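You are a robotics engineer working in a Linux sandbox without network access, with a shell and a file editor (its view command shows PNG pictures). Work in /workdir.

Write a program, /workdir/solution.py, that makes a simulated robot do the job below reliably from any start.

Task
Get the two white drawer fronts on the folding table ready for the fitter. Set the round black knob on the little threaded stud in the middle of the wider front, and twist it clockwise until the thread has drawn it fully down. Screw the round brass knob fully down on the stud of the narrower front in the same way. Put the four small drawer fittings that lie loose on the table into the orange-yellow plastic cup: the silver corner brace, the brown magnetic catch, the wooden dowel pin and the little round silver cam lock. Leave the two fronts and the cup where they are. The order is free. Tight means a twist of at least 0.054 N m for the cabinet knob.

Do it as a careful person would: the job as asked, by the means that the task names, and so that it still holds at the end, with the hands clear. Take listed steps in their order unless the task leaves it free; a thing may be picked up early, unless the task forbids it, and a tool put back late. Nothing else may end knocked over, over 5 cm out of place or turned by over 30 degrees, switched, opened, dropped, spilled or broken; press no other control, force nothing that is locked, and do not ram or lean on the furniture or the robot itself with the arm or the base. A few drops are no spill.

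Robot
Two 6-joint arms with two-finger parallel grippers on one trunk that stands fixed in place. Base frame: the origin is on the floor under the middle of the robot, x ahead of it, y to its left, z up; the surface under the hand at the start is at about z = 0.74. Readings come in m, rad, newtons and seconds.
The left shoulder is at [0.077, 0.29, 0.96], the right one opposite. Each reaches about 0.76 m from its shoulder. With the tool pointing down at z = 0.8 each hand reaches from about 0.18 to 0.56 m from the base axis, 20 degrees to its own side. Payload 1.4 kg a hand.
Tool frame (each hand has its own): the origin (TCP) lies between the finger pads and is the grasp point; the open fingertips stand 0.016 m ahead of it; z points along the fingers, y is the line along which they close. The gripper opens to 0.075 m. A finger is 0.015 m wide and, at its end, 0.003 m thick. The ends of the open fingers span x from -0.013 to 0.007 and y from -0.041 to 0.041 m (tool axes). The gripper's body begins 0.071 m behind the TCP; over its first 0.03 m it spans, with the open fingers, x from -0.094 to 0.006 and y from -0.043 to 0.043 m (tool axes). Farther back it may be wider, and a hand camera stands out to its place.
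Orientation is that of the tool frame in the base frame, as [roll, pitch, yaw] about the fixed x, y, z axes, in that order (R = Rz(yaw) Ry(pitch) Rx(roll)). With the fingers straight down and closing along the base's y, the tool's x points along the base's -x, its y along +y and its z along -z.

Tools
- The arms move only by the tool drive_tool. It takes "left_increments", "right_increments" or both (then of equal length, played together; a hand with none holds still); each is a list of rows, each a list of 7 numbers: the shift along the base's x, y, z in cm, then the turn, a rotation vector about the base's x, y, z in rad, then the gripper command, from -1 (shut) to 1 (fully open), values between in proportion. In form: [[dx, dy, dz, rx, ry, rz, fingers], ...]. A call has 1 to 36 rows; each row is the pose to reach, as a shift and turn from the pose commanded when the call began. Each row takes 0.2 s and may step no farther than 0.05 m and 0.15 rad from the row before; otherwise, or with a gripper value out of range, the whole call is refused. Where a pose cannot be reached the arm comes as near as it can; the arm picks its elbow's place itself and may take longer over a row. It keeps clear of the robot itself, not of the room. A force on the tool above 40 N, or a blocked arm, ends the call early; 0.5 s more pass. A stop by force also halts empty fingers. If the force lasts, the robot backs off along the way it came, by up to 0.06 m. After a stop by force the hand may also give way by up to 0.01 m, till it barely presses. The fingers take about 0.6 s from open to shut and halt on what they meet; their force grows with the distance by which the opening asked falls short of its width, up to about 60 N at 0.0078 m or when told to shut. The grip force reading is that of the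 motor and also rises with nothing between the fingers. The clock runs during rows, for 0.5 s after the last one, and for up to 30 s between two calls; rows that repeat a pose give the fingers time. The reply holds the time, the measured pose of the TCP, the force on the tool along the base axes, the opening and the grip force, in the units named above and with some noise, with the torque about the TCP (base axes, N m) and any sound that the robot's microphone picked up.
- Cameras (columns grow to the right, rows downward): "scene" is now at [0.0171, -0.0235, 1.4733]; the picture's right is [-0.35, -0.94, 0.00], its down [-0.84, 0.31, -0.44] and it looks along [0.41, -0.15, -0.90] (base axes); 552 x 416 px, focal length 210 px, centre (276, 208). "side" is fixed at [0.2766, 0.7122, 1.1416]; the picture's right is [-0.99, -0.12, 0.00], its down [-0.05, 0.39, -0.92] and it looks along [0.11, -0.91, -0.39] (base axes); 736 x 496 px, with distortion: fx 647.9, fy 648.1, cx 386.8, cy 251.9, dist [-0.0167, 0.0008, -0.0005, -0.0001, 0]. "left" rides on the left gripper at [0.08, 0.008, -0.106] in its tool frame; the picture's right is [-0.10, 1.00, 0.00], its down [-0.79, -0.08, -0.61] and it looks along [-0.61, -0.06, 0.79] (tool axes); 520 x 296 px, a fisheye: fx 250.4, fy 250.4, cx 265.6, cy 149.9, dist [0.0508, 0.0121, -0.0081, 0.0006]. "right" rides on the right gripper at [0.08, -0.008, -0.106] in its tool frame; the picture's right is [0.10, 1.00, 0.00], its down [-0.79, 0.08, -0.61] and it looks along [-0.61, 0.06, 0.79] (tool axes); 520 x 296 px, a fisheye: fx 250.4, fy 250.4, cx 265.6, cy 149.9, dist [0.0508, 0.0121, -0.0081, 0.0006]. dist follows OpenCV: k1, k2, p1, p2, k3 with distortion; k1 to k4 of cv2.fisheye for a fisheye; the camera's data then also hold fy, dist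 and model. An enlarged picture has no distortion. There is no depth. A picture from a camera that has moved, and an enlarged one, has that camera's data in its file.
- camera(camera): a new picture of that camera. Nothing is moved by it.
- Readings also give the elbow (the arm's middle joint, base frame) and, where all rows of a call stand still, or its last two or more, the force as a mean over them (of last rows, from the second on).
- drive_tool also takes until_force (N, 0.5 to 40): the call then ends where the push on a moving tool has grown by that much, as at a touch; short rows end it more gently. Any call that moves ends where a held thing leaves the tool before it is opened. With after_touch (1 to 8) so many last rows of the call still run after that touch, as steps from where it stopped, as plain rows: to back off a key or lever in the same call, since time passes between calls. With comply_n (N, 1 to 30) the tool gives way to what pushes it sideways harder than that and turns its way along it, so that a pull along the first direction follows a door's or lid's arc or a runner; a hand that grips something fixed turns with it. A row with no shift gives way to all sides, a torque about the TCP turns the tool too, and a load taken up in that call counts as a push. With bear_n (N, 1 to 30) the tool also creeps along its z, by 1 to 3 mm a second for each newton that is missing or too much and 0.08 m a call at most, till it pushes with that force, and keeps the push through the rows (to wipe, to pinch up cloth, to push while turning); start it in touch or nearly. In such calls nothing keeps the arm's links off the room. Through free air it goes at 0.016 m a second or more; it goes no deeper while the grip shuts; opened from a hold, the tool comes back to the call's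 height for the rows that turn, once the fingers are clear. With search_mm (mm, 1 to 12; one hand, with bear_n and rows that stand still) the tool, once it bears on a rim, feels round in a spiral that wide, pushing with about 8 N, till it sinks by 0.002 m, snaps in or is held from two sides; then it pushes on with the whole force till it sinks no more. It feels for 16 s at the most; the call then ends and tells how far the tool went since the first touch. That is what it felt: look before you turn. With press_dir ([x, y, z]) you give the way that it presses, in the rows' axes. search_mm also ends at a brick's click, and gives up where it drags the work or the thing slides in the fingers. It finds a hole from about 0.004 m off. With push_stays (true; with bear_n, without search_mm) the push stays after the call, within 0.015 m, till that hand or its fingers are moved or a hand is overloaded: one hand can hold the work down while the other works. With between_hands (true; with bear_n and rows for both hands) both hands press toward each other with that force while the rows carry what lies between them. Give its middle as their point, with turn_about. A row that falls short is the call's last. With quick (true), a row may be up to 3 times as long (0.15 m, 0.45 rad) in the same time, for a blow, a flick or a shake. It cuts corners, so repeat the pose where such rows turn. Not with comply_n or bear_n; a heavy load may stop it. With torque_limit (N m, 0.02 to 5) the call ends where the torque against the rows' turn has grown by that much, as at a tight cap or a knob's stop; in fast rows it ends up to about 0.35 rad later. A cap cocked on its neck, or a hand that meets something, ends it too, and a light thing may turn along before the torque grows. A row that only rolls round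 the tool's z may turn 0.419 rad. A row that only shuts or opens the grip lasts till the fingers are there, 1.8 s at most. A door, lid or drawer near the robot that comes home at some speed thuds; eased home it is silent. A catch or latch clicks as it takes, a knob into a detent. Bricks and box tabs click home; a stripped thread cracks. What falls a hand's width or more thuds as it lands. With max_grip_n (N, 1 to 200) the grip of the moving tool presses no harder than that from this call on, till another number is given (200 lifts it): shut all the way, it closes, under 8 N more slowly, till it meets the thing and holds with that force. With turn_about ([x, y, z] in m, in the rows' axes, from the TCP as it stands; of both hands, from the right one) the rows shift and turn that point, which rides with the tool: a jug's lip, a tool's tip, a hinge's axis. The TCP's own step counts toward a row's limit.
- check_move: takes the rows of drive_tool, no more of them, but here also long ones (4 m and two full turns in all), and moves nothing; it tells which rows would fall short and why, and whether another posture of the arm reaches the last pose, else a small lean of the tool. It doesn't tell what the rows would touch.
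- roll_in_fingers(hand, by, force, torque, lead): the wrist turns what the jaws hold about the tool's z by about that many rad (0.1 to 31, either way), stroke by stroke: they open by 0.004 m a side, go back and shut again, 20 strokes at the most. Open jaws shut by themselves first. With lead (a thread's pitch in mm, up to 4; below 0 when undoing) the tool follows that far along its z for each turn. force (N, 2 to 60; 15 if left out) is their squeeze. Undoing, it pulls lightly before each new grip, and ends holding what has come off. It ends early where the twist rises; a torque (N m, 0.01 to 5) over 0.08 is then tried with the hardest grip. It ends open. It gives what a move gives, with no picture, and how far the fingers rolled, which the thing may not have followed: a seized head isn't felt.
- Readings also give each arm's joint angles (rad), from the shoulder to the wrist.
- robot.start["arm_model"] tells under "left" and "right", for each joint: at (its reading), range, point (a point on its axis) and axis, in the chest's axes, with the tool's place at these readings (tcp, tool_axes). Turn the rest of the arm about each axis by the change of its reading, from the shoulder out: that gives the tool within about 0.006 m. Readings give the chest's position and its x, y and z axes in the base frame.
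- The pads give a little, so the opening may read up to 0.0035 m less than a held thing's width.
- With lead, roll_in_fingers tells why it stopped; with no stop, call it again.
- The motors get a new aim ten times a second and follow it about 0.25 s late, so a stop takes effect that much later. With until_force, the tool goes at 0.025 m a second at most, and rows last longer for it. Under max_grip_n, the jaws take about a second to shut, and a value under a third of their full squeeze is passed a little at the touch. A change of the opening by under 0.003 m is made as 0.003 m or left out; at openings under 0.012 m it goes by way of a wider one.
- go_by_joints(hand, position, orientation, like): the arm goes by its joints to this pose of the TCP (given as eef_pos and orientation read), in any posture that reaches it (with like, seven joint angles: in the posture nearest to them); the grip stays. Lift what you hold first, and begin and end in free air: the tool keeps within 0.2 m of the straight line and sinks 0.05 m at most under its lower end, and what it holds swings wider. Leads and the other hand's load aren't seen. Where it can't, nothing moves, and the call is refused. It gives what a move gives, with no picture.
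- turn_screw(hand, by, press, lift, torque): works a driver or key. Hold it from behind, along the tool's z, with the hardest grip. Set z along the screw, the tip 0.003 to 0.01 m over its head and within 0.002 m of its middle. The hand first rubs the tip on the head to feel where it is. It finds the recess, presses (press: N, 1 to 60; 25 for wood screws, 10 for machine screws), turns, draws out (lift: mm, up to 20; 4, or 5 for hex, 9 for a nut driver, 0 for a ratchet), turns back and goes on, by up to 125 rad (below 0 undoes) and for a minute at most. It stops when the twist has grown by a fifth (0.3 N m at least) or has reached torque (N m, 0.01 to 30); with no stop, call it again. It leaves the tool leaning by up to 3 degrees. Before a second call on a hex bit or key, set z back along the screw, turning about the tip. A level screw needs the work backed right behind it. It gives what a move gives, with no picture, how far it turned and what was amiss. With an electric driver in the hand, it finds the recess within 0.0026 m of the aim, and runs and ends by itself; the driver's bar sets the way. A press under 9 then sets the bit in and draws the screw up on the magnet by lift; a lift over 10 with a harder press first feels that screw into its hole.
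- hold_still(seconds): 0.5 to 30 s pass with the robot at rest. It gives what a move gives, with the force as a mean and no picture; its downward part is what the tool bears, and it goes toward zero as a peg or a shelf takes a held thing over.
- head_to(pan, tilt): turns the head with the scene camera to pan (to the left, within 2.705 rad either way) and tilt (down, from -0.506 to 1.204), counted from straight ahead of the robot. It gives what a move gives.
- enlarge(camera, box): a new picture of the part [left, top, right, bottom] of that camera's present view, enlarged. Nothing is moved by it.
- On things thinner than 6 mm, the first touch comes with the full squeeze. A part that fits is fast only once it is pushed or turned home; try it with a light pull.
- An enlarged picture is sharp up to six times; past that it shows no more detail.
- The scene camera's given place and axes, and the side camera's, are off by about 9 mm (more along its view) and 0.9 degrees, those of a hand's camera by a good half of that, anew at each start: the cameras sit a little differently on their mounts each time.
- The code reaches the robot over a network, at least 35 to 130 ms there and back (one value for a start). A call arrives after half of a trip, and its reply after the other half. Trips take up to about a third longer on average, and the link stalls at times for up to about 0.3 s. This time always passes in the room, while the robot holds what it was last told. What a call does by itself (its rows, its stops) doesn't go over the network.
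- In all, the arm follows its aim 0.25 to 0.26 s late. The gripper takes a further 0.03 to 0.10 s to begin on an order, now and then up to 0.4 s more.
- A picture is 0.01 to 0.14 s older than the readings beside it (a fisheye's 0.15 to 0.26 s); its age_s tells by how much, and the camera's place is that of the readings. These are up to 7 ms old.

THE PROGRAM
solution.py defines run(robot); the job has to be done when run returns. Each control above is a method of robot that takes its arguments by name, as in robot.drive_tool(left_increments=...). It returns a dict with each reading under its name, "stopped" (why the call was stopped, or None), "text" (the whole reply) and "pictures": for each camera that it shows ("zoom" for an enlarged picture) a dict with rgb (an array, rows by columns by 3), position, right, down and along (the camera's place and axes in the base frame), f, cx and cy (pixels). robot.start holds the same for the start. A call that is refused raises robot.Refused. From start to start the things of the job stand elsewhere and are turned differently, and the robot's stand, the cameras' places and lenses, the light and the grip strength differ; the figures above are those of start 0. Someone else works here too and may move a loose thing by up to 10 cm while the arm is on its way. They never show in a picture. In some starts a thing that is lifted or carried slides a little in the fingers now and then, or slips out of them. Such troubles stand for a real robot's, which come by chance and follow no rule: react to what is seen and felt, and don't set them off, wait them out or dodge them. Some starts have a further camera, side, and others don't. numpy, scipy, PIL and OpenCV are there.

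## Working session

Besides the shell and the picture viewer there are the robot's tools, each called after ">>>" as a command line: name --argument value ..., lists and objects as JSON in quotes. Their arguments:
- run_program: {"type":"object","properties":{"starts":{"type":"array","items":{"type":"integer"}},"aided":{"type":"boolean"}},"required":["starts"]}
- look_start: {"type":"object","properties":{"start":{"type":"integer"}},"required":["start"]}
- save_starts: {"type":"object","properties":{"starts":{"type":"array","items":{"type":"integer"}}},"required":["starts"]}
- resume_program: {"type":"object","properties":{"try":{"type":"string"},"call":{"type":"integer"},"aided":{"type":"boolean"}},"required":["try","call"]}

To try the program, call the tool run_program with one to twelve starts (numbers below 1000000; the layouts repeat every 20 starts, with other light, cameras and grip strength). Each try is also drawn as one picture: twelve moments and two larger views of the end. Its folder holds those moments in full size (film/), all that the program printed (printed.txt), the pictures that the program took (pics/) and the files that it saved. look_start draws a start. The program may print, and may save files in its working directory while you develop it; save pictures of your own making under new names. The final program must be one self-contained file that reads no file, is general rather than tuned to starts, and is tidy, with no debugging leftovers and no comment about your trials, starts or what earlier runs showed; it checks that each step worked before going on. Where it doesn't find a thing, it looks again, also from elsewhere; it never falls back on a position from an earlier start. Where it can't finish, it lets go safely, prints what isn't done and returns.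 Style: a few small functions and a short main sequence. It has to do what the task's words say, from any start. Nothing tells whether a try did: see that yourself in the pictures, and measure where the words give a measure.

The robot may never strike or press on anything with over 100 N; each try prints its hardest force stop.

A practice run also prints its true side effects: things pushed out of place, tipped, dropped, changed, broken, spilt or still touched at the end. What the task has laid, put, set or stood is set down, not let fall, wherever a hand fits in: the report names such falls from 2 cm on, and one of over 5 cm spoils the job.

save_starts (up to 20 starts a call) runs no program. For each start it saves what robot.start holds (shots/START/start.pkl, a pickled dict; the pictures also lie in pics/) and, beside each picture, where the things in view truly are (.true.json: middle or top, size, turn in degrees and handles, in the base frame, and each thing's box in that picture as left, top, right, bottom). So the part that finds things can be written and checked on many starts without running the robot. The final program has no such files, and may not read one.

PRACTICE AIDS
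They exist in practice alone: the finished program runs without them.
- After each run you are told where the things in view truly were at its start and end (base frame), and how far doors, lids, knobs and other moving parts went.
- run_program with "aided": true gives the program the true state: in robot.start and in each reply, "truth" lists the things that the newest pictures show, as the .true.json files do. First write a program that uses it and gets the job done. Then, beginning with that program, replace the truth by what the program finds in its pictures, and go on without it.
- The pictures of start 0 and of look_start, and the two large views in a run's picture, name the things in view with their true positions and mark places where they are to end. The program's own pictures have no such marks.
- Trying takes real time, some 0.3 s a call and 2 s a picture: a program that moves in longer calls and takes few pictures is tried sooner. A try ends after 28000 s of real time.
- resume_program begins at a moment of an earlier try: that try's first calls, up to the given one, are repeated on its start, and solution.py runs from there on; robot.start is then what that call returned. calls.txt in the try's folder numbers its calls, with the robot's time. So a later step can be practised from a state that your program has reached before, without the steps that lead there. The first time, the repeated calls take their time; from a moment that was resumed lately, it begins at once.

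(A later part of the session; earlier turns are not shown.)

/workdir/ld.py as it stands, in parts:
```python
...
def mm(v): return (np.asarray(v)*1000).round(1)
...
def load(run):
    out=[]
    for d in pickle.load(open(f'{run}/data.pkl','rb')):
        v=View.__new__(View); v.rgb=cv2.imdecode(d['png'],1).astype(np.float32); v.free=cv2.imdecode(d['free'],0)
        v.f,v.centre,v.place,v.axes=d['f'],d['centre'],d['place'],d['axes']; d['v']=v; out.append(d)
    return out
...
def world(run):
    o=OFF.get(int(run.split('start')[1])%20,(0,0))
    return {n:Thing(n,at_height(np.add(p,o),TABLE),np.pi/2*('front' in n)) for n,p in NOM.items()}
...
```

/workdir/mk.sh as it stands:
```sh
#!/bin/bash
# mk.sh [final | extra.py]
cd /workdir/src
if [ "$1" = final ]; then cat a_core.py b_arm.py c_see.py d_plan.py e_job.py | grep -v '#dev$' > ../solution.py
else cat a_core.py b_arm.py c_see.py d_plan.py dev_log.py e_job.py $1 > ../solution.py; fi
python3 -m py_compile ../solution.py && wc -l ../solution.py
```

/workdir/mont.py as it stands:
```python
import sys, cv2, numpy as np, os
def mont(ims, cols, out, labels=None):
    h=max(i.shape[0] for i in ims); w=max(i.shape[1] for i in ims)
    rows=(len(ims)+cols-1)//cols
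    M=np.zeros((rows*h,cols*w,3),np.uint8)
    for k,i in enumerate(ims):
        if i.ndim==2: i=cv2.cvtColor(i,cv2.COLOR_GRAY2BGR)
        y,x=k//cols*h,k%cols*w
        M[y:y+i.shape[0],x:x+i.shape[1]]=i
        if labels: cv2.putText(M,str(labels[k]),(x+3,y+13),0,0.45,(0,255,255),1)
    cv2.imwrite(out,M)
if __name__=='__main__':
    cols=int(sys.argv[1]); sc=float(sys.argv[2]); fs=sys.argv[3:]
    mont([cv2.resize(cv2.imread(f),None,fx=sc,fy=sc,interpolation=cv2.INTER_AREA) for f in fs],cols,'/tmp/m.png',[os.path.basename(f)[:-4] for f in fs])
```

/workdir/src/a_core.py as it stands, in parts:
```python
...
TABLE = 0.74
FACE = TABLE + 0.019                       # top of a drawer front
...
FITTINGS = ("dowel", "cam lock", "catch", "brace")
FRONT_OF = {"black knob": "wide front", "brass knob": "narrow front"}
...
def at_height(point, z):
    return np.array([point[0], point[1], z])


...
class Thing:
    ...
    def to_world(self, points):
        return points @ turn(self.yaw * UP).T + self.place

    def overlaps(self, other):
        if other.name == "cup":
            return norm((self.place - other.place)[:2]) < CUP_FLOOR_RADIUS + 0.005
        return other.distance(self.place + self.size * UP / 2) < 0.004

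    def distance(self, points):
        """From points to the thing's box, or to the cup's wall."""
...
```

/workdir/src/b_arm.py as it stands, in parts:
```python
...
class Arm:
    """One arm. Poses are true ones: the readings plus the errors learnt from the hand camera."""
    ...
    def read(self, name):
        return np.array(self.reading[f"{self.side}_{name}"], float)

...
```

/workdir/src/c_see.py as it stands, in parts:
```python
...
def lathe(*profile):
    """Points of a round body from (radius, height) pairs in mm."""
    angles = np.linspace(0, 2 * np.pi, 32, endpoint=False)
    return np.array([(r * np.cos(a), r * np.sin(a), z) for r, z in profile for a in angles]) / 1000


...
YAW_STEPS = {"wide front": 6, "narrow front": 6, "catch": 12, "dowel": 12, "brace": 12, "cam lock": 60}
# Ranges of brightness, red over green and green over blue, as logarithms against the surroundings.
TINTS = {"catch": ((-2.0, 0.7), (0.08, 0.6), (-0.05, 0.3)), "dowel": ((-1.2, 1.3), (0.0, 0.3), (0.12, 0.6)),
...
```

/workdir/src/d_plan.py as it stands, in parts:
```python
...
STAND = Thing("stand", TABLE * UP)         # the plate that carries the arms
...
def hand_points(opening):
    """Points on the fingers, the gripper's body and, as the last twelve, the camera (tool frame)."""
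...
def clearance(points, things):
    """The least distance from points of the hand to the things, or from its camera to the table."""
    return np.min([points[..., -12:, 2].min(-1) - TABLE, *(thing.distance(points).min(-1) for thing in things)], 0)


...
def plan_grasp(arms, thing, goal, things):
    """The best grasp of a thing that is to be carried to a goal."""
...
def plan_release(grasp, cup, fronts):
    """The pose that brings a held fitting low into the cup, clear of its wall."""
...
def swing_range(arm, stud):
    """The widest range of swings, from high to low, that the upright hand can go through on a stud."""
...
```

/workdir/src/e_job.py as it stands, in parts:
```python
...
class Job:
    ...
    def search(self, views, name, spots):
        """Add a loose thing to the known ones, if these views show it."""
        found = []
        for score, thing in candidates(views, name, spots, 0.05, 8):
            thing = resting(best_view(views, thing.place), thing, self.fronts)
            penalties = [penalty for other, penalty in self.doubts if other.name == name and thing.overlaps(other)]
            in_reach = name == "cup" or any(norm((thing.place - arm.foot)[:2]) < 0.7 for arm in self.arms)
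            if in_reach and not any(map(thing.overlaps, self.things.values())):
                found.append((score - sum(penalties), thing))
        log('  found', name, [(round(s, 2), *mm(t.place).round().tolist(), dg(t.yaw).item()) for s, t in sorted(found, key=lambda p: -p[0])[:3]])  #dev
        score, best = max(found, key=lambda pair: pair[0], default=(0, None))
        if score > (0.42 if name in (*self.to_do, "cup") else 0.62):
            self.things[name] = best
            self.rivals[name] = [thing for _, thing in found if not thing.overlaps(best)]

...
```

```bash
cd /workdir && grep -n -B6 -A3 "arm was blocked" runs/01[01]_*/dev.txt | cut -c1-220; python3 - <<'E'
def sub(f,a,b,n=1):
    s=open(f).read(); assert s.count(a)>=1,(f,a); assert n==0 or s.count(a)==n,(f,a,s.count(a)); open(f,'w').write(s.replace(a,b))
A,B,C,D,J=['src/%s.py'%n for n in ('a_core','b_arm','c_see','d_plan','e_job')]
sub(C,'# Ranges of brightness','SURE_SCORES = {"dowel": 0.78, "cam lock": 0.5, "catch": 0.62, "brace": 0.62}   # above what clutter gets\n# Ranges of brightness')
sub(J,'"cup") else 0.62)','"cup") else SURE_SCORES[name])')
E
./mk.sh; cat t_plan.py | head -40
```

```text
runs/010_start39/dev.txt-114-  pressed # 192 t 335.1 tcp [ 363.4 -252.7  794.5] z [ 0.4 -0.3] j6 -1.508 F [-1.4 -0.3  3.7] T [0.08 0.04 0.  ] w 0.0307 24.0
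runs/010_start39/dev.txt-115-  turned # 196 [('deep d', [0.36, -0.261, 0.749], 90.0, 0, 0.74), ('cabine', [0.36, -0.261, 0.78], -122.0, 0, 0.765)]
runs/010_start39/dev.txt-116-  turned # 196 t 346.2 tcp [ 363.5 -250.2  792.4] z [0.1 0.4] j6 1.611 F [3.4 0.6 0.5] T [-0.05  0.09  0.07] w 0.0307 23.6
runs/010_start39/dev.txt-117-  pull 5.9
runs/010_start39/dev.txt-118-  pulled # 197 t 347.4 tcp [ 351.3 -251.7  798.3] z [-2.4 -0.2] j6 1.616 F [ 2.7  0.  -8.2] T [ 0.09 -0.02  0.07] w 0.0307 23.5
runs/010_start39/dev.txt-119-TROUBLE black knob the front's edges are not where they were 201
runs/010_start39/dev.txt:120:   # 205 drive_tool STOP stopped in row 5 (right hand): the arm was blocked; the commanded pose is now the measured one
runs/010_start39/dev.txt-121-   # 205 drive_tool {'stops so far': 1}
runs/010_start39/dev.txt-122-   # 206 drive_tool {'stops so far': 1}
runs/010_start39/dev.txt-123-   # 207 drive_tool {'stops so far': 1}
1230 ../solution.py
from ld import *
import time,types
r=types.SimpleNamespace(start=pickle.load(open('shots/0/start.pkl','rb'))); arms=[Arm(r,'left'),Arm(r,'right')]
def show(W,n):
    t=time.time(); oth=[x for k,x in W.items() if k!=n]
    try:
        g=plan_grasp(arms,W[n],W['cup' if n in FITTINGS else FRONT_OF[n]].place,W); c=clearance(g.tcp+hand_points(g.opening)@g.axes.T,oth)
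        s=f"{n:10} {g.arm.side:5} lean {np.degrees(np.arccos(-g.axes[2,2])):.0f} y {g.axes[:,1].round(2)} open {g.opening*1000:.0f} clr {c*1000:.0f}"
        if n in FITTINGS:
            held=(W[n].to_world(np.array(list(product((-.5,.5),(-.5,.5),(0,1))))*W[n].size)-g.tcp)@g.axes
            p=plan_release(g,held,W['cup'],[W['wide front'],W['narrow front']]); pts=p.tcp+np.vstack([held,hand_points(g.width+.01)])@p.axes.T
            s+=f" | lean {np.degrees(np.arccos(-p.axes[2,2])):.0f} j3,j6 {g.arm.angles_for(p.tcp,p.axes)[[3,6]].round(2)} low {(pts[:8,2].min()-TABLE)*1000:.0f} clr {clearance(pts,[W['cup'],W['wide front'],W['narrow front']])*1000:.0f}"
        else: s+=f" swings {swing_range(g.arm,at_height(W[FRONT_OF[n]].place,FACE))}"
    except Trouble as e: s=f'{n} {e}'
    print(s,f'{time.time()-t:.1f}s')
if __name__=='__main__':
  for st in (0,1,11,16):
    W=world(f'start{st}'); print(st)
    for n in (*FITTINGS,*FRONT_OF): show(W,n)
  W=world('start0'); W['dowel'].place=np.array([.553,.065,TABLE]); show(W,'dowel')
```

```bash
cd /workdir && cat > t_plan.py <<'E'
from ld import *
import time,types,sys
r=types.SimpleNamespace(start=pickle.load(open('shots/0/start.pkl','rb'))); arms=[Arm(r,'left'),Arm(r,'right')]
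def show(W,n):
    t=time.time(); oth=[x for k,x in W.items() if k!=n]+[STAND]
    try:
        g=plan_grasp(arms,W[n],W['cup' if n in FITTINGS else FRONT_OF[n]].place,W); c=clearance(g.tcp+hand_points(g.opening)@g.axes.T,oth)
        s=f"{n:10} {g.arm.side:5} lean {np.degrees(np.arccos(-g.axes[2,2])):.0f} y {g.axes[:,1].round(2)} open {g.opening*1000:.0f} clr {c*1000:.0f}"
        if n in FITTINGS:
            g.corners=(W[n].to_world(np.array(list(product((-.5,.5),(-.5,.5),(0,1))))*W[n].size)-g.tcp)@g.axes
            p=plan_release(g,W['cup'],[W['wide front'],W['narrow front']]); pts=p.tcp+np.vstack([g.corners,hand_points(g.width+.01)])@p.axes.T
            c2=clearance(pts,[W['cup'],W['wide front'],W['narrow front']]); c=min(c,c2)
            s+=f" | lean {np.degrees(np.arccos(-p.axes[2,2])):.0f} low {(pts[:8,2].min()-TABLE)*1000:.0f} clr {c2*1000:.0f}"
        else: s+=f" swings {swing_range(g.arm,at_height(W[FRONT_OF[n]].place,FACE))}"
    except Trouble as e: s=f'{n} {e}'; c=-1
    return c,s+f' {time.time()-t:.1f}s'
def corners(t):
    if t.name=='cup': return t.place+lathe((54,5))
    return t.to_world(np.array(list(product(np.linspace(-.5,.5,12),np.linspace(-.5,.5,8),(.3,))))*t.size)
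if __name__=='__main__':
  for st in (0,11,16):
    W=world(f'start{st}'); print(st)
    for n in (*FITTINGS,*FRONT_OF): print(show(W,n)[1])
  rng=np.random.default_rng(1); N=bad=0
  while N<150:
    st=rng.integers(20); W=world(f'start{st}'); m=rng.choice(list(W)); a=rng.uniform(0,7); W[m].place=W[m].place+rng.uniform(.05,.1)*np.array([np.cos(a),np.sin(a),0])
    if any(o is not W[m] and (o.overlaps(W[m]) or W[m].overlaps(o) or o.distance(corners(W[m])).min()<.01 or W[m].distance(corners(o)).min()<.01) for o in W.values()) or corners(W[m])[:,0].min()<.19: continue
    N+=1
    todo=[m] if m in (*FITTINGS,*FRONT_OF) else ['brace','cam lock'] if m=='cup' else [k for k in FRONT_OF if FRONT_OF[k]==m]
    res=[show(W,n) for n in todo]; c,s=min(res)
    if c<0.004: bad+=c<0; print(st,m,mm(W[m].place)[:2],s)
  print(bad,N)
E
timeout 570 python3 t_plan.py
```

```text
0
dowel      left  lean 10 y [0. 1. 0.] open 36 clr 27 | lean 28 low 8 clr 10 3.3s
cam lock   left  lean 5 y [0.25 0.97 0.  ] open 41 clr 36 | lean 28 low 8 clr 10 3.1s
catch      right lean 10 y [0. 1. 0.] open 42 clr 24 | lean 24 low 8 clr 10 3.5s
brace      right lean 5 y [0. 1. 0.] open 42 clr 24 | lean 24 low 8 clr 8 3.5s
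black knob right lean 0 y [-0.69  0.72  0.  ] open 60 clr 20 swings [ 1.8 -1.8] 0.1s
brass knob left  lean 0 y [0.72 0.69 0.  ] open 60 clr 27 swings [ 1.8 -1.8] 0.1s
11
dowel      left  lean 30 y [0. 1. 0.] open 36 clr 33 | lean 48 low 17 clr 7 2.7s
cam lock   left  lean 25 y [0.12 0.99 0.  ] open 41 clr 40 | lean 48 low 17 clr 6 3.1s
catch      right lean 40 y [0. 1. 0.] open 42 clr 11 | lean 52 low 17 clr 2 2.0s
brace      right lean 30 y [0. 1. 0.] open 42 clr 16 | lean 52 low 30 clr 6 2.0s
black knob right lean 0 y [-0.63  0.78  0.  ] open 60 clr 21 swings [1.8 0.8] 0.1s
brass knob left  lean 0 y [0.48 0.88 0.  ] open 60 clr 36 swings [ 1.8 -1.8] 0.0s
16
dowel      left  lean 10 y [0. 1. 0.] open 36 clr 27 | lean 36 low 8 clr 9 3.1s
cam lock   left  lean 5 y [0.46 0.89 0.  ] open 41 clr 34 | lean 36 low 8 clr 9 3.4s
catch      right lean 0 y [0. 1. 0.] open 42 clr 22 | lean 8 low 8 clr 9 4.2s
brace      right lean 0 y [0. 1. 0.] open 42 clr 25 | lean 8 low 8 clr 12 4.1s
black knob right lean 0 y [-0.98  0.21  0.  ] open 46 clr 13 swings [ 1.8 -1.8] 0.1s
brass knob left  lean 0 y [1.   0.06 0.  ] open 46 clr 13 swings [ 1.8 -1.8] 0.1s
14 brass knob [347.2 -92.1] brass knob the stud is out of reach 0.2s
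12 cup [742.2  44.1] brace out of reach 0.3s
4 dowel [659.3 -24. ] dowel      right lean 50 y [0. 1. 0.] open 36 clr 0 | lean 28 low 8 clr 13 3.3s
4 dowel [645.3 -38.7] dowel      right lean 45 y [0. 1. 0.] open 36 clr 0 | lean 28 low 8 clr 12 3.5s
14 cam lock [559.8 133. ] cam lock   left  lean 15 y [0.32 0.95 0.  ] open 41 clr 29 | lean 56 low 17 clr 2 2.0s
15 cup [677.5  45. ] brace      right lean 15 y [0. 1. 0.] open 42 clr 21 | lean 52 low 8 clr 1 1.3s
16 brass knob [206.6 -98.1] brass knob right lean 0 y [-0.81  0.59  0.  ] open 60 clr 0 swings [ 1.8 -1.8] 0.1s
7 brass knob [208.1  -7. ] brass knob left  lean 0 y [0.9  0.43 0.  ] open 60 clr 0 swings [ 1.8 -1.8] 0.1s
19 black knob [ 248.8 -264.2] black knob right lean 0 y [-0.19  0.98  0.  ] open 60 clr 0 swings [ 1.8 -1.8] 0.0s
13 cup [703.  -28.2] cam lock   left  lean 20 y [0.31 0.95 0.  ] open 41 clr 38 | lean 60 low 12 clr 1 0.8s
8 black knob [ 212.9 -122.3] black knob right lean 0 y [-0.76  0.65  0.  ] open 60 clr 0 swings [ 1.8 -1.8] 0.0s
18 black knob [210.1 -40.4] black knob right lean 0 y [-0.99  0.12  0.  ] open 46 clr 3 swings [ 1.8 -1.8] 0.1s
12 cup [714.2 -25.8] cam lock   left  lean 25 y [0.12 0.99 0.  ] open 41 clr 40 | lean 60 low 8 clr 1 0.8s
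15 cup [672.   22.2] brace      right lean 15 y [0. 1. 0.] open 42 clr 21 | lean 52 low 12 clr 2 2.1s
11 brace [ 722.9 -100.2] brace      right lean 51 y [0.   0.98 0.2 ] open 42 clr 0 | lean 52 low 30 clr 8 2.0s
12 catch [698.9 -59.8] catch      right lean 51 y [0.   0.98 0.2 ] open 42 clr 0 | lean 52 low 30 clr 8 1.6s
17 cup [686.4 -27.9] cam lock   left  lean 20 y [0.31 0.95 0.  ] open 41 clr 38 | lean 56 low 8 clr 1 1.7s
12 catch [690.8 -78.7] catch      right lean 50 y [0. 1. 0.] open 42 clr 0 | lean 48 low 8 clr 1 2.1s
1 cup [663.8  37.4] brace      right lean 20 y [0. 1. 0.] open 42 clr 19 | lean 52 low 17 clr 2 1.9s
4 brass knob [ 326.6 -105.3] brass knob the stud is out of reach 0.1s
3 150
```

```bash
cd /workdir; ls; wc -l src/*; cat mk.sh
```

```text
__pycache__
base.py
fit1.py
fit2.py
fit3.py
kin.py
ld.py
mk.sh
mont.py
pics
runs
shots
solution.py
src
src_old1
src_old2
start0
t_a.py
t_cam.py
t_cup.py
t_cup2.py
t_det.py
t_dim.py
t_dim2.py
t_eng.py
t_knob.py
t_low.py
t_plan.py
t_spot.py
t_stud.py
t_v.py
tab.py
  202 src/a_core.py
  245 src/b_arm.py
  238 src/c_see.py
  119 src/d_plan.py
   33 src/dev_data.py
   32 src/dev_knob.py
   25 src/dev_knob2.py
   34 src/dev_log.py
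  392 src/e_job.py
 1320 total
#!/bin/bash
# mk.sh [final | extra.py]
cd /workdir/src
if [ "$1" = final ]; then cat a_core.py b_arm.py c_see.py d_plan.py e_job.py | grep -v '#dev$' > ../solution.py
else cat a_core.py b_arm.py c_see.py d_plan.py dev_log.py e_job.py $1 > ../solution.py; fi
python3 -m py_compile ../solution.py && wc -l ../solution.py
```

```bash
cd /workdir; cat src/a_core.py src/b_arm.py
```

```text
"""Put four drawer fittings into the cup and screw two knobs onto their drawer fronts."""
import copy
from collections import Counter
from contextlib import suppress
from dataclasses import dataclass, replace
from functools import lru_cache
from itertools import product

import cv2
import numpy as np
from scipy import ndimage
from scipy.optimize import least_squares
from scipy.spatial.transform import Rotation

TABLE = 0.74
FACE = TABLE + 0.019                       # top of a drawer front
SIZES = {"wide front": (0.28, 0.17, 0.019), "narrow front": (0.28, 0.12, 0.019), "cup": (0.108, 0.108, 0.061),
         "black knob": (0.032, 0.032, 0.029), "brass knob": (0.032, 0.032, 0.029),
         "catch": (0.044, 0.016, 0.013), "dowel": (0.04, 0.0095, 0.01), "cam lock": (0.015, 0.015, 0.012),
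         "brace": (0.04, 0.016, 0.024), "stud": (0.004, 0.004, 0.008), "stand": (0.32, 0.9, 0.128)}
FITTINGS = ("dowel", "cam lock", "catch", "brace")
FRONT_OF = {"black knob": "wide front", "brass knob": "narrow front"}
CUP_FLOOR_RADIUS = 0.037
BEVELS = np.array([0.0018, 0.0018, 0.0003])  # by how much a front's flat face is smaller than the front
UP = np.array([0.0, 0.0, 1.0])
DOWN = np.diag([-1.0, 1.0, -1.0])          # tool axes with the fingers straight down
FULL_OPENING = 0.075
TIP = np.array([0.006, 0.0, 0.016])        # the fingertips' corner on the camera's side (tool frame)
WIDE_BOX = [80, 0, 440, 230]               # parts of a hand camera's view
LOOK_BOX = [156, 0, 376, 200]
NEAR_BOX = [186, 50, 346, 210]
TIPS_BOX = [166, 30, 366, 230]


class Trouble(Exception):
    """A step did not work."""


# ---------------------------------------------------------------- geometry

def turn(vector):
    return cv2.Rodrigues(np.array(vector, float))[0]


def turn_vector(matrix):
    return Rotation.from_matrix(matrix).as_rotvec()


def norm(vectors):
    return np.linalg.norm(vectors, axis=-1)


def unit(vectors):
    return vectors / norm(vectors)[..., None]


def at_height(point, z):
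    return np.array([point[0], point[1], z])


def twist_about(pivot, point):
    """Shift and turn at a point for small turns about the base axes through a pivot."""
    return np.vstack([np.cross(np.eye(3), point - pivot).T, np.eye(3)])


class View:
    """An enlarged (pinhole) picture with the pose of its camera."""

    def __init__(self, picture):
        self.rgb = picture["rgb"].astype(np.float32)
        self.free = np.ones(self.rgb.shape[:2], np.uint8)      # not hidden by the hand
        self.f = picture["f"]
        self.centre = np.array([picture["cx"], picture["cy"]]) - 0.5
        self.place = np.array(picture["position"], float)
        self.axes = turn(turn_vector(np.column_stack([picture[k] for k in ("right", "down", "along")])))

    def nudge(self, twist):
        self.place, self.axes = self.place + twist[:3], turn(twist[3:]) @ self.axes

    def pixels(self, points, twist=np.zeros(6)):
        local = (points - self.place - twist[:3]) @ turn(twist[3:]) @ self.axes
        return local[..., :2] / np.maximum(local[..., 2:], 1e-3) * self.f + self.centre

    def on_level(self, pixels, z):
        rays = np.insert((np.asarray(pixels) - self.centre) / self.f, 2, 1.0, axis=-1) @ self.axes.T
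        return self.place + rays * (z - self.place[2]) / rays[..., 2:]


def sample(image, pixels):
    return ndimage.map_coordinates(image, [pixels[..., 1], pixels[..., 0]], order=1, output=np.float32)


def peak_offsets(response, offsets):
    """Where each row of a response peaks, to a fraction of a step, and how high."""
    rows, k = np.arange(len(response)), response[:, 1:-1].argmax(1) + 1
    before, top, after = (response[rows, k + i] for i in (-1, 0, 1))
    fraction = np.clip(0.5 * (before - after) / np.minimum(before - 2 * top + after, -1e-9), -1, 1)
    return offsets[k] + fraction * (offsets[1] - offsets[0]), top


# ---------------------------------------------------------------- the fronts as landmarks

@dataclass
class Thing:
    """Something on the table: the middle of its underside, and the direction of its length."""
    name: str
    place: np.ndarray
    yaw: float = 0.0

    @property
    def size(self):
        return np.array(SIZES[self.name])

    def shifted(self, change):
        return Thing(self.name, self.place + [change[0], change[1], 0], self.yaw + change[2])

    def to_world(self, points):
        return points @ turn(self.yaw * UP).T + self.place

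    def overlaps(self, other):
        if other.name == "cup":
            return norm((self.place - other.place)[:2]) < CUP_FLOOR_RADIUS + 0.005
        return other.distance(self.place + self.size * UP / 2) < 0.004

    def distance(self, points):
        """From points to the thing's box, or to the cup's wall."""
        local = (points - self.place) @ turn(self.yaw * UP)
        if self.name != "cup":
            return norm(np.maximum(abs(local - self.size * UP / 2) - self.size / 2, 0))
        wall = np.array([self.size[0] / 2 - CUP_FLOOR_RADIUS, self.size[2]])
        section = np.stack([norm(local[..., :2]) - CUP_FLOOR_RADIUS, local[..., 2]], -1)
        return norm(section - np.clip(section @ wall / (wall @ wall), 0, 1)[..., None] * wall)


def rim(fronts):
    """Points along the edges of the fronts' faces, and the edges' directions (anticlockwise)."""
    unit_corners = np.array([[-0.5, -0.5, 1], [0.5, -0.5, 1], [0.5, 0.5, 1], [-0.5, 0.5, 1]])
    corners = np.array([front.to_world(unit_corners * (front.size - BEVELS)) for front in fronts])
    sides = (np.roll(corners, -1, 1) - corners).reshape(-1, 1, 3)
    points = corners.reshape(-1, 1, 3) + np.linspace(0.04, 0.96, 40)[:, None] * sides
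    return points.reshape(-1, 3), np.repeat(unit(sides[:, 0]), 40, 0)


def white_edges(view, points, directions, reach, twist):
    """Where the white face ends near these rim points: pixels, outward normals and which were seen."""
    pixels = view.pixels(points, twist)
    along = unit(view.pixels(points + 1e-3 * directions, twist) - pixels)
    normals = np.column_stack([-along[:, 1], along[:, 0]])
    offsets = np.arange(-reach - 3, reach + 3.1, 0.5)
    lines = pixels[:, None] + offsets[:, None] * normals[:, None]
    white = sample(view.rgb.min(2), lines)
    free = ndimage.minimum_filter1d(sample(view.free, lines), 13, axis=1) > 0.99
    drop = -ndimage.gaussian_filter1d(white, 1.6, axis=1, order=1) * free
    shifts, heights = peak_offsets((drop * white / (white.max(1)[:, None] + 1) ** 2)[:, 5:-5], offsets[5:-5])
    return pixels + shifts[:, None] * normals, normals, (heights > 0.012) & free[:, len(offsets) // 2]


def fit_fronts(view, fronts, camera_play, front_play, reach=36):
    """Move the camera and the fronts, each within its play (m, rad), till the edges agree with the picture.

    Gives the camera's twist, its covariance and the fronts as moved."""
    spread = np.concatenate([np.repeat(camera_play, 3), np.tile(np.repeat(front_play, [2, 1]), len(fronts))])
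    changes = np.zeros(len(spread))

    def moved(trial):
        return [front.shifted(change) for front, change in zip(fronts, trial[6:].reshape(-1, 3))]

    def misfit(trial):
        gaps = ((view.pixels(rim(moved(trial))[0], trial[:6]) - edges) * normals).sum(1)
        return np.append(gaps[seen], trial / spread)

    for search in np.geomspace(reach, 3, 6):
        edges, normals, seen = white_edges(view, *rim(moved(changes)), search, changes[:6])
        fit = least_squares(misfit, changes, loss="cauchy", f_scale=max(search / 6, 0.7), x_scale=spread, xtol=1e-4)
        changes = fit.x
    in_sight = (sample(view.free, view.pixels(rim(moved(changes))[0], changes[:6])) > 0.99).sum()
    if (abs(fit.fun[:seen.sum()]) < 1.2).sum() < max(0.65 * in_sight, 20):
        raise Trouble("the front's edges are not where they were")
    return changes[:6], np.linalg.inv(fit.jac.T @ fit.jac + np.diag(spread ** -2.0))[:6, :6], moved(changes)


def fingertip_pixels(view, expected):
    """The two dark fingertips against a white front, near where they are expected."""
    grey, tips = view.rgb.mean(2), []
    across = unit(expected[1] - expected[0])
    ahead = np.array([across[1], -across[0]])
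    steps = np.arange(-80, 80, 0.25)
    for guess in expected:
        grid = guess + steps[:, None, None] * ahead + steps[None, :, None] * across
        patch = sample(grey, np.clip(grid, 0, len(grey) - 1))
        dark, light = np.percentile(patch, [1, 75])
        labels, _ = ndimage.label(patch < (dark + light) / 2)
        if dark > 0.6 * light or not labels[0].any():
            raise Trouble("the fingertips do not stand out")
        finger = labels == np.bincount(labels[0][labels[0] > 0]).argmax()
        end = np.nonzero(finger.any(1))[0].max()
        if not 30 < end < len(steps) - 5 or finger[end - 20].sum() > 100:
            raise Trouble("the fingertips do not stand out")
        tips.append(guess + steps[end] * ahead + steps[finger[end - 20]].mean() * across)
    return np.array(tips)


# ---------------------------------------------------------------- an arm

HOME_ANGLES = np.array([0.3, 0.7, 0.0, 1.5, 0.8, 1.57, 0.0])
STICK = np.array([0.0025, 0.01, 0.0, 0.0048, 0.003, 0.005, 0.005])     # each joint's lag under its friction
# The errors of the readings: joint offsets, shift and turn of the foot, turn of the camera.
DOUBT = np.diag(np.repeat([0.025, 0.04, 0.02, 0.006, 0.005], [4, 3, 3, 3, 3]) ** 2)
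CRUISE = TABLE + 0.125
HOVER = 0.08                               # height above a grasp from which the hand camera looks
CUP_ENTRY = 0.07
LONGEST_SPAN = 0.508
KNOB_GRIP = 0.03                           # the TCP above the foot of a held knob
KNOB_OPENING = 0.052
RELEASE_ROOM = 0.01
GRIP_FORCE = 25
PRESS = 0.004                              # lowering the aim by this presses with about 2 N
FINE_TURN = 0.06
MOST_TORQUE = 0.45
LOOSE = (0.015, 0.1)                       # the play (m, rad) of a front that may have been pushed
STUD_HEIGHT = 0.008
LEAD = 0.004 / (2 * np.pi)                 # the thread draws the knob down by this for each radian


def eased(steps):
    """Shares of a way that is so many full steps long, begun and ended gently."""
    speeds = np.array([0.5, *np.ones(int(steps)), 0.55, 0.3, 0.12] if steps > 0.3 else [0.6, 0.4, 0])
    return np.cumsum(speeds) / speeds.sum()


class Arm:
    """One arm. Poses are true ones: the readings plus the errors learnt from the hand camera."""

    def __init__(self, robot, side):
        self.robot, self.side, self.reading = robot, side, robot.start
        self.model = {key: np.array(value, float) for key, value in robot.start["arm_model"][side].items()}
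        self.model["axis"] /= np.maximum(norm(self.model["axis"]), 0.5)[:, None]
        self.model["tool_axes"] = turn(turn_vector(self.model["tool_axes"].T))
        self.chest = np.array(robot.start["chest position"])
        self.foot = self.chest + self.model["point"][0]
        self.opening = FULL_OPENING
        self.load = None                   # the grasp with which it has taken something
        self.knows_mount = self.calibrated = False
        self.lead = np.zeros(7)            # how far each joint's aim lies ahead of it
        self.mount = np.zeros(3)           # shift of the camera on the hand (tool frame)
        self.errors, self.doubt = np.zeros(len(DOUBT)), DOUBT

    def read(self, name):
        return np.array(self.reading[f"{self.side}_{name}"], float)

    def kinematics(self, angles):
        """Tool position, tool axes and Jacobian at these joint angles."""
        axes, origin, hinges, pivots = np.eye(3), self.chest, [], []
        for hinge, pivot, change in zip(self.model["axis"], self.model["point"], angles - self.model["at"]):
            hinges.append(axes @ hinge)
            pivots.append(axes @ pivot + origin)
            axes = axes @ turn(hinge * change)
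            origin = pivots[-1] - axes @ pivot
        tcp = axes @ self.model["tcp"] + origin
        return tcp, axes @ self.model["tool_axes"], np.hstack([np.cross(hinges, tcp - pivots), hinges]).T

    def error_map(self, tcp, axes, jacobian, point, camera=False):
        """How the errors shift and turn a point of the hand."""
        joints = np.vstack([jacobian[:3] + np.cross(jacobian[3:].T, point - tcp).T, jacobian[3:]])
        on_mount = twist_about(tcp + axes @ TIP, point) @ axes
        return np.hstack([joints, np.eye(6, 3), twist_about(self.foot, point), camera * on_mount])

    def errors_at(self, point, camera=False):
        return self.error_map(*self.kinematics(self.read("joint angles")), point, camera)

    def pose(self):
        tcp = self.read("eef_pos")
        twist = self.errors_at(tcp) @ self.errors
        return tcp + twist[:3], turn(twist[3:]) @ Rotation.from_euler("xyz", self.read("orientation")).as_matrix()

    def angles_for(self, tcp, axes, start=None, spare=0.0):
        """Joint angles that reach a pose, with this share of room to spare; None if there are none."""
        room = np.array([0.05, 0.05, 0.0, 0.36, 0.02, 0.05, 0.03]) + spare * np.array([1, 1, 0, 2, 1, 1, 1]) / 10
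        low, high = self.model["range"][:, 0] + room, self.model["range"][:, 1] - room
        angles, weights = HOME_ANGLES if start is None else start, np.repeat([1.0, 0.2], 3)
        for _ in range(16):
            at, now, jacobian = self.kinematics(angles)
            twist = self.error_map(at, now, jacobian, at) @ self.errors
            miss = np.append(tcp - at - twist[:3], turn_vector(turn(-twist[3:]) @ axes @ now.T)) * weights
            if norm(miss) < 1e-4:
                return angles
            jacobian = jacobian * weights[:, None]
            step = jacobian.T @ np.linalg.solve(jacobian @ jacobian.T + 2e-5 * np.eye(6), miss)
            angles = np.clip(angles + np.clip(step, -0.6, 0.6), low, high)
        return None

    def span(self, tcp, axes):
        """From the shoulder to the wrist's first joint, for a hand that leans in the arm's plane."""
        wrist = tcp + axes @ [-0.044, 0, -0.2405] - self.foot
        lean = np.arccos(min(-axes[2, 2], 1))
        return np.hypot(norm(wrist[..., :2]) - 0.02 - 0.04 * np.cos(lean), wrist[..., 2] - 0.041 - 0.04 * np.sin(lean))

    def path_through(self, poses):
        path = [self.read("joint angles")]
        for tcp, axes in poses:
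            path.append(self.angles_for(tcp, axes, path[-1]))
            if path[-1] is None:
                raise Trouble("out of reach")
        return path[1:]

    def drive(self, twists, **options):
        """Play shifts and turns, counted from the present aim. Gives why the call was stopped, or None."""
        grip = 2 * self.opening / FULL_OPENING - 1
        rows = [[*map(float, twist * np.repeat([100, 1], 3)), float(grip)] for twist in twists]
        self.reading = self.robot.drive_tool(**{f"{self.side}_increments": rows}, **options)
        if self.reading["stopped"]:
            self.lead = np.zeros(7)
        return self.reading["stopped"]

    def follow(self, path, **options):
        """Go through joint angles, aiming each joint ahead by what its friction holds it back."""
        for piece in np.array_split(np.array(path), (len(path) - 1) // 36 + 1):
            last = self.read("joint angles")
            tcp, axes, _ = self.kinematics(last + self.lead)
            twists = []
            for angles in piece:
                self.lead = np.clip(self.lead + np.clip(4 * (angles - last), -STICK, STICK), -STICK, STICK)
                at, now, _ = self.kinematics(angles + self.lead)
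                twists.append(np.append(at - tcp, turn_vector(now @ axes.T)))
                last = angles
            if self.drive(twists, **options):
                break
        return self.reading["stopped"]

    def move(self, tcp, axes=None, stride=0.025):
        """Go straight to a pose."""
        at, now = self.pose()
        turning = np.zeros(3) if axes is None else turn_vector(axes @ now.T)
        bend = abs(self.path_through([(tcp, turn(turning) @ now)])[0] - self.read("joint angles")).max()
        shares = eased(max(norm(tcp - at) / stride, norm(turning) / 0.1, bend / 0.1))
        if self.follow(self.path_through([(at + s * (tcp - at), turn(s * turning) @ now) for s in shares])):
            raise Trouble(self.reading["stopped"])

    def bear(self, depth):
        """Lower the aim, so that the soft arm presses on what it touches; below 0 it eases off."""
        self.drive([np.append(-share * depth * UP, [0, 0, 0]) for share in (0.5, 1, 1)])

    def travel(self, tcp, axes):
        """Go by the joints to a pose in free air."""
        start, goal = self.read("joint angles"), self.angles_for(tcp, axes)
        if goal is None:
            raise Trouble("out of reach")
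        speed = np.max([abs(self.kinematics(angles)[2] @ (goal - start)).reshape(2, 3) for angles in (start, goal)], 0)
        if self.follow(start + np.outer(eased((norm(speed) / [0.033, 0.11]).max()), goal - start)):
            raise Trouble(self.reading["stopped"])

    def settle(self, tcp, axes, within=0.0005):
        """Reach a pose exactly, each joint arriving the way it turns when the hand sinks."""
        self.move(tcp, axes)
        goal = self.path_through([(tcp, axes)])[0]
        rising = np.linalg.pinv(self.kinematics(goal)[2])[:, 2]
        back = np.where(rising < -0.15, -1, 1) * (STICK + 0.006) * (STICK > 0)
        for _ in range(4):
            self.follow([goal + share * back for share in (0.6, 1, 1, 0.6, 0.3, 0.1, 0, 0)])
            at, now = self.pose()
            if norm(at - tcp) < within and norm(turn_vector(now @ axes.T)) < 15 * within:
                break

    def grip(self, opening, **options):
        self.opening = opening
        self.drive([np.zeros(6)] * 3, **options)
        return float(self.read("width"))

    def look(self, box=WIDE_BOX):
        """A picture from the hand camera, with its true pose and the hand masked out."""
        self.reading = self.robot.hold_still(seconds=0.5)
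        view = View(self.robot.enlarge(camera=self.side, box=box)["pictures"]["zoom"])
        tcp, axes = self.pose()
        view.meta = dict(side=self.side, q=self.read('joint angles'), errors=self.errors, mount=self.mount, raw=(view.place, view.axes), pose=(tcp, axes), w=self.read('width'), F=self.read('force'), n=self.robot.n)  #dev
        view.nudge(self.errors_at(view.place, camera=True) @ self.errors + np.append(axes @ self.mount, [0, 0, 0]))
        half = self.read("width") / 2
        finger = np.array([[x, half + y, z] for xs, ys, z in (((0.009, -0.014), (-0.002, 0.006), 0.018),
                                                              ((0.012, -0.1), (-0.004, 0.033), -0.06))
                           for x in xs for y in ys])
        body = np.array([[x, y, z] for x in (0.015, -0.1) for y in (-0.08, 0.08) for z in (-0.06, -0.12)])
        for solid in (finger, finger * [1, -1, 1], body):
            cv2.fillConvexPoly(view.free, cv2.convexHull(view.pixels(tcp + solid @ axes.T).astype(np.int32)), 0)
        return view

    def learn_mount(self):
        """Find the camera's place on the hand from the open fingertips, seen against a front."""
        view = self.look(TIPS_BOX)
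        keep("mount", view, self.robot)  #dev
        tcp, axes = self.pose()
        tips = tcp + (TIP + np.outer([-1, 1], [0, self.read("width") / 2 + 0.0014, 0])) @ axes.T
        seen = fingertip_pixels(view, view.pixels(tips))
        fit = least_squares(lambda shift: (view.pixels(tips - shift) - seen).ravel(), np.zeros(3), x_scale=0.001)
        if norm(fit.x) > 0.028 or abs(fit.fun).max() > 5:
            raise Trouble("the fingertips are not where they should be")
        self.mount = self.mount + axes.T @ fit.x

    def learn_errors(self, front, front_play=(0.001, 0.004), reach=36):
        """Look at a front and update the errors by it (a Kalman step). Gives the front as seen."""
        view = self.look()
        keep('calib', view, self.robot, q=self.read('joint angles'), front=(front.name, front.place, front.yaw))  #dev
        twist, noise, (front,) = fit_fronts(view, [front], (0.03, 0.08), front_play, reach)
        effect = self.errors_at(view.place, camera=True)
        play = 0.003 ** 2 * effect[:, :7] @ effect[:, :7].T + np.diag(np.repeat([0.0004, 0.002], 3) ** 2)
        weights = np.linalg.inv(effect @ self.doubt @ effect.T + noise + play)
        log('   surprise', round(twist @ weights @ twist, 1))  #dev
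        if twist @ weights @ twist > 100:
            raise Trouble("the front is not where it was")
        gain = self.doubt @ effect.T @ weights
        self.errors = self.errors + gain @ twist
        self.doubt = self.doubt - gain @ effect @ self.doubt
        rest = twist - effect @ gain @ twist
        log('   learn', mm(twist[:3]), dg(twist[3:]), 'rest', mm(rest[:3]), dg(rest[3:]))  #dev
        return Thing(front.name, view.place + (front.place - view.place - rest[:3]) @ turn(rest[3:]),
                     front.yaw - rest[5])

    def bearing(self, point):
        return np.arctan2(point[1] - self.foot[1], point[0] - self.foot[0])

    def facing(self, point, swing=0.0, lean=0.0):
        """Tool axes at a point: the fingers lean away from the shoulder and are swung about themselves."""
        return turn(self.bearing(point) * UP) @ turn([0, -lean, 0]) @ turn(swing * UP) @ DOWN

    def above(self, tcp, axes):
        """The place over a pose, or as near as the arm gets, where the hand is clear of all on the table."""
        places = [at_height(tcp + share * (self.foot - tcp), CRUISE) for share in (0, 0.03, 0.06, 0.1)]
        return next((place for place in places if self.angles_for(place, axes, spare=0.5) is not None), places[-1])

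    def view_from_afar(self, point):
        """Go to where the hand camera overlooks the table round a point."""
        towards = at_height(point - self.foot, 0)
        distance = norm(towards)
        tcp = at_height(self.foot + towards * min(0.86, 0.5 / distance), TABLE + 0.17)
        self.travel(tcp, self.facing(point, 0, np.clip(1.7 * (distance - 0.3), 0, 0.6)))

    def rise(self):
        tcp, axes = self.pose()
        if tcp[2] < CRUISE - 0.01:
            self.move(self.above(tcp, axes), axes)

    def park(self):
        """Go up and aside, out of the head camera's view of the table."""
        rest = at_height(self.foot + [0.19, 0.17 * np.sign(self.foot[1]), 0], TABLE + 0.23)
        if norm(self.pose()[0] - rest) > 0.03:
            self.rise()
            self.travel(rest, DOWN)
```

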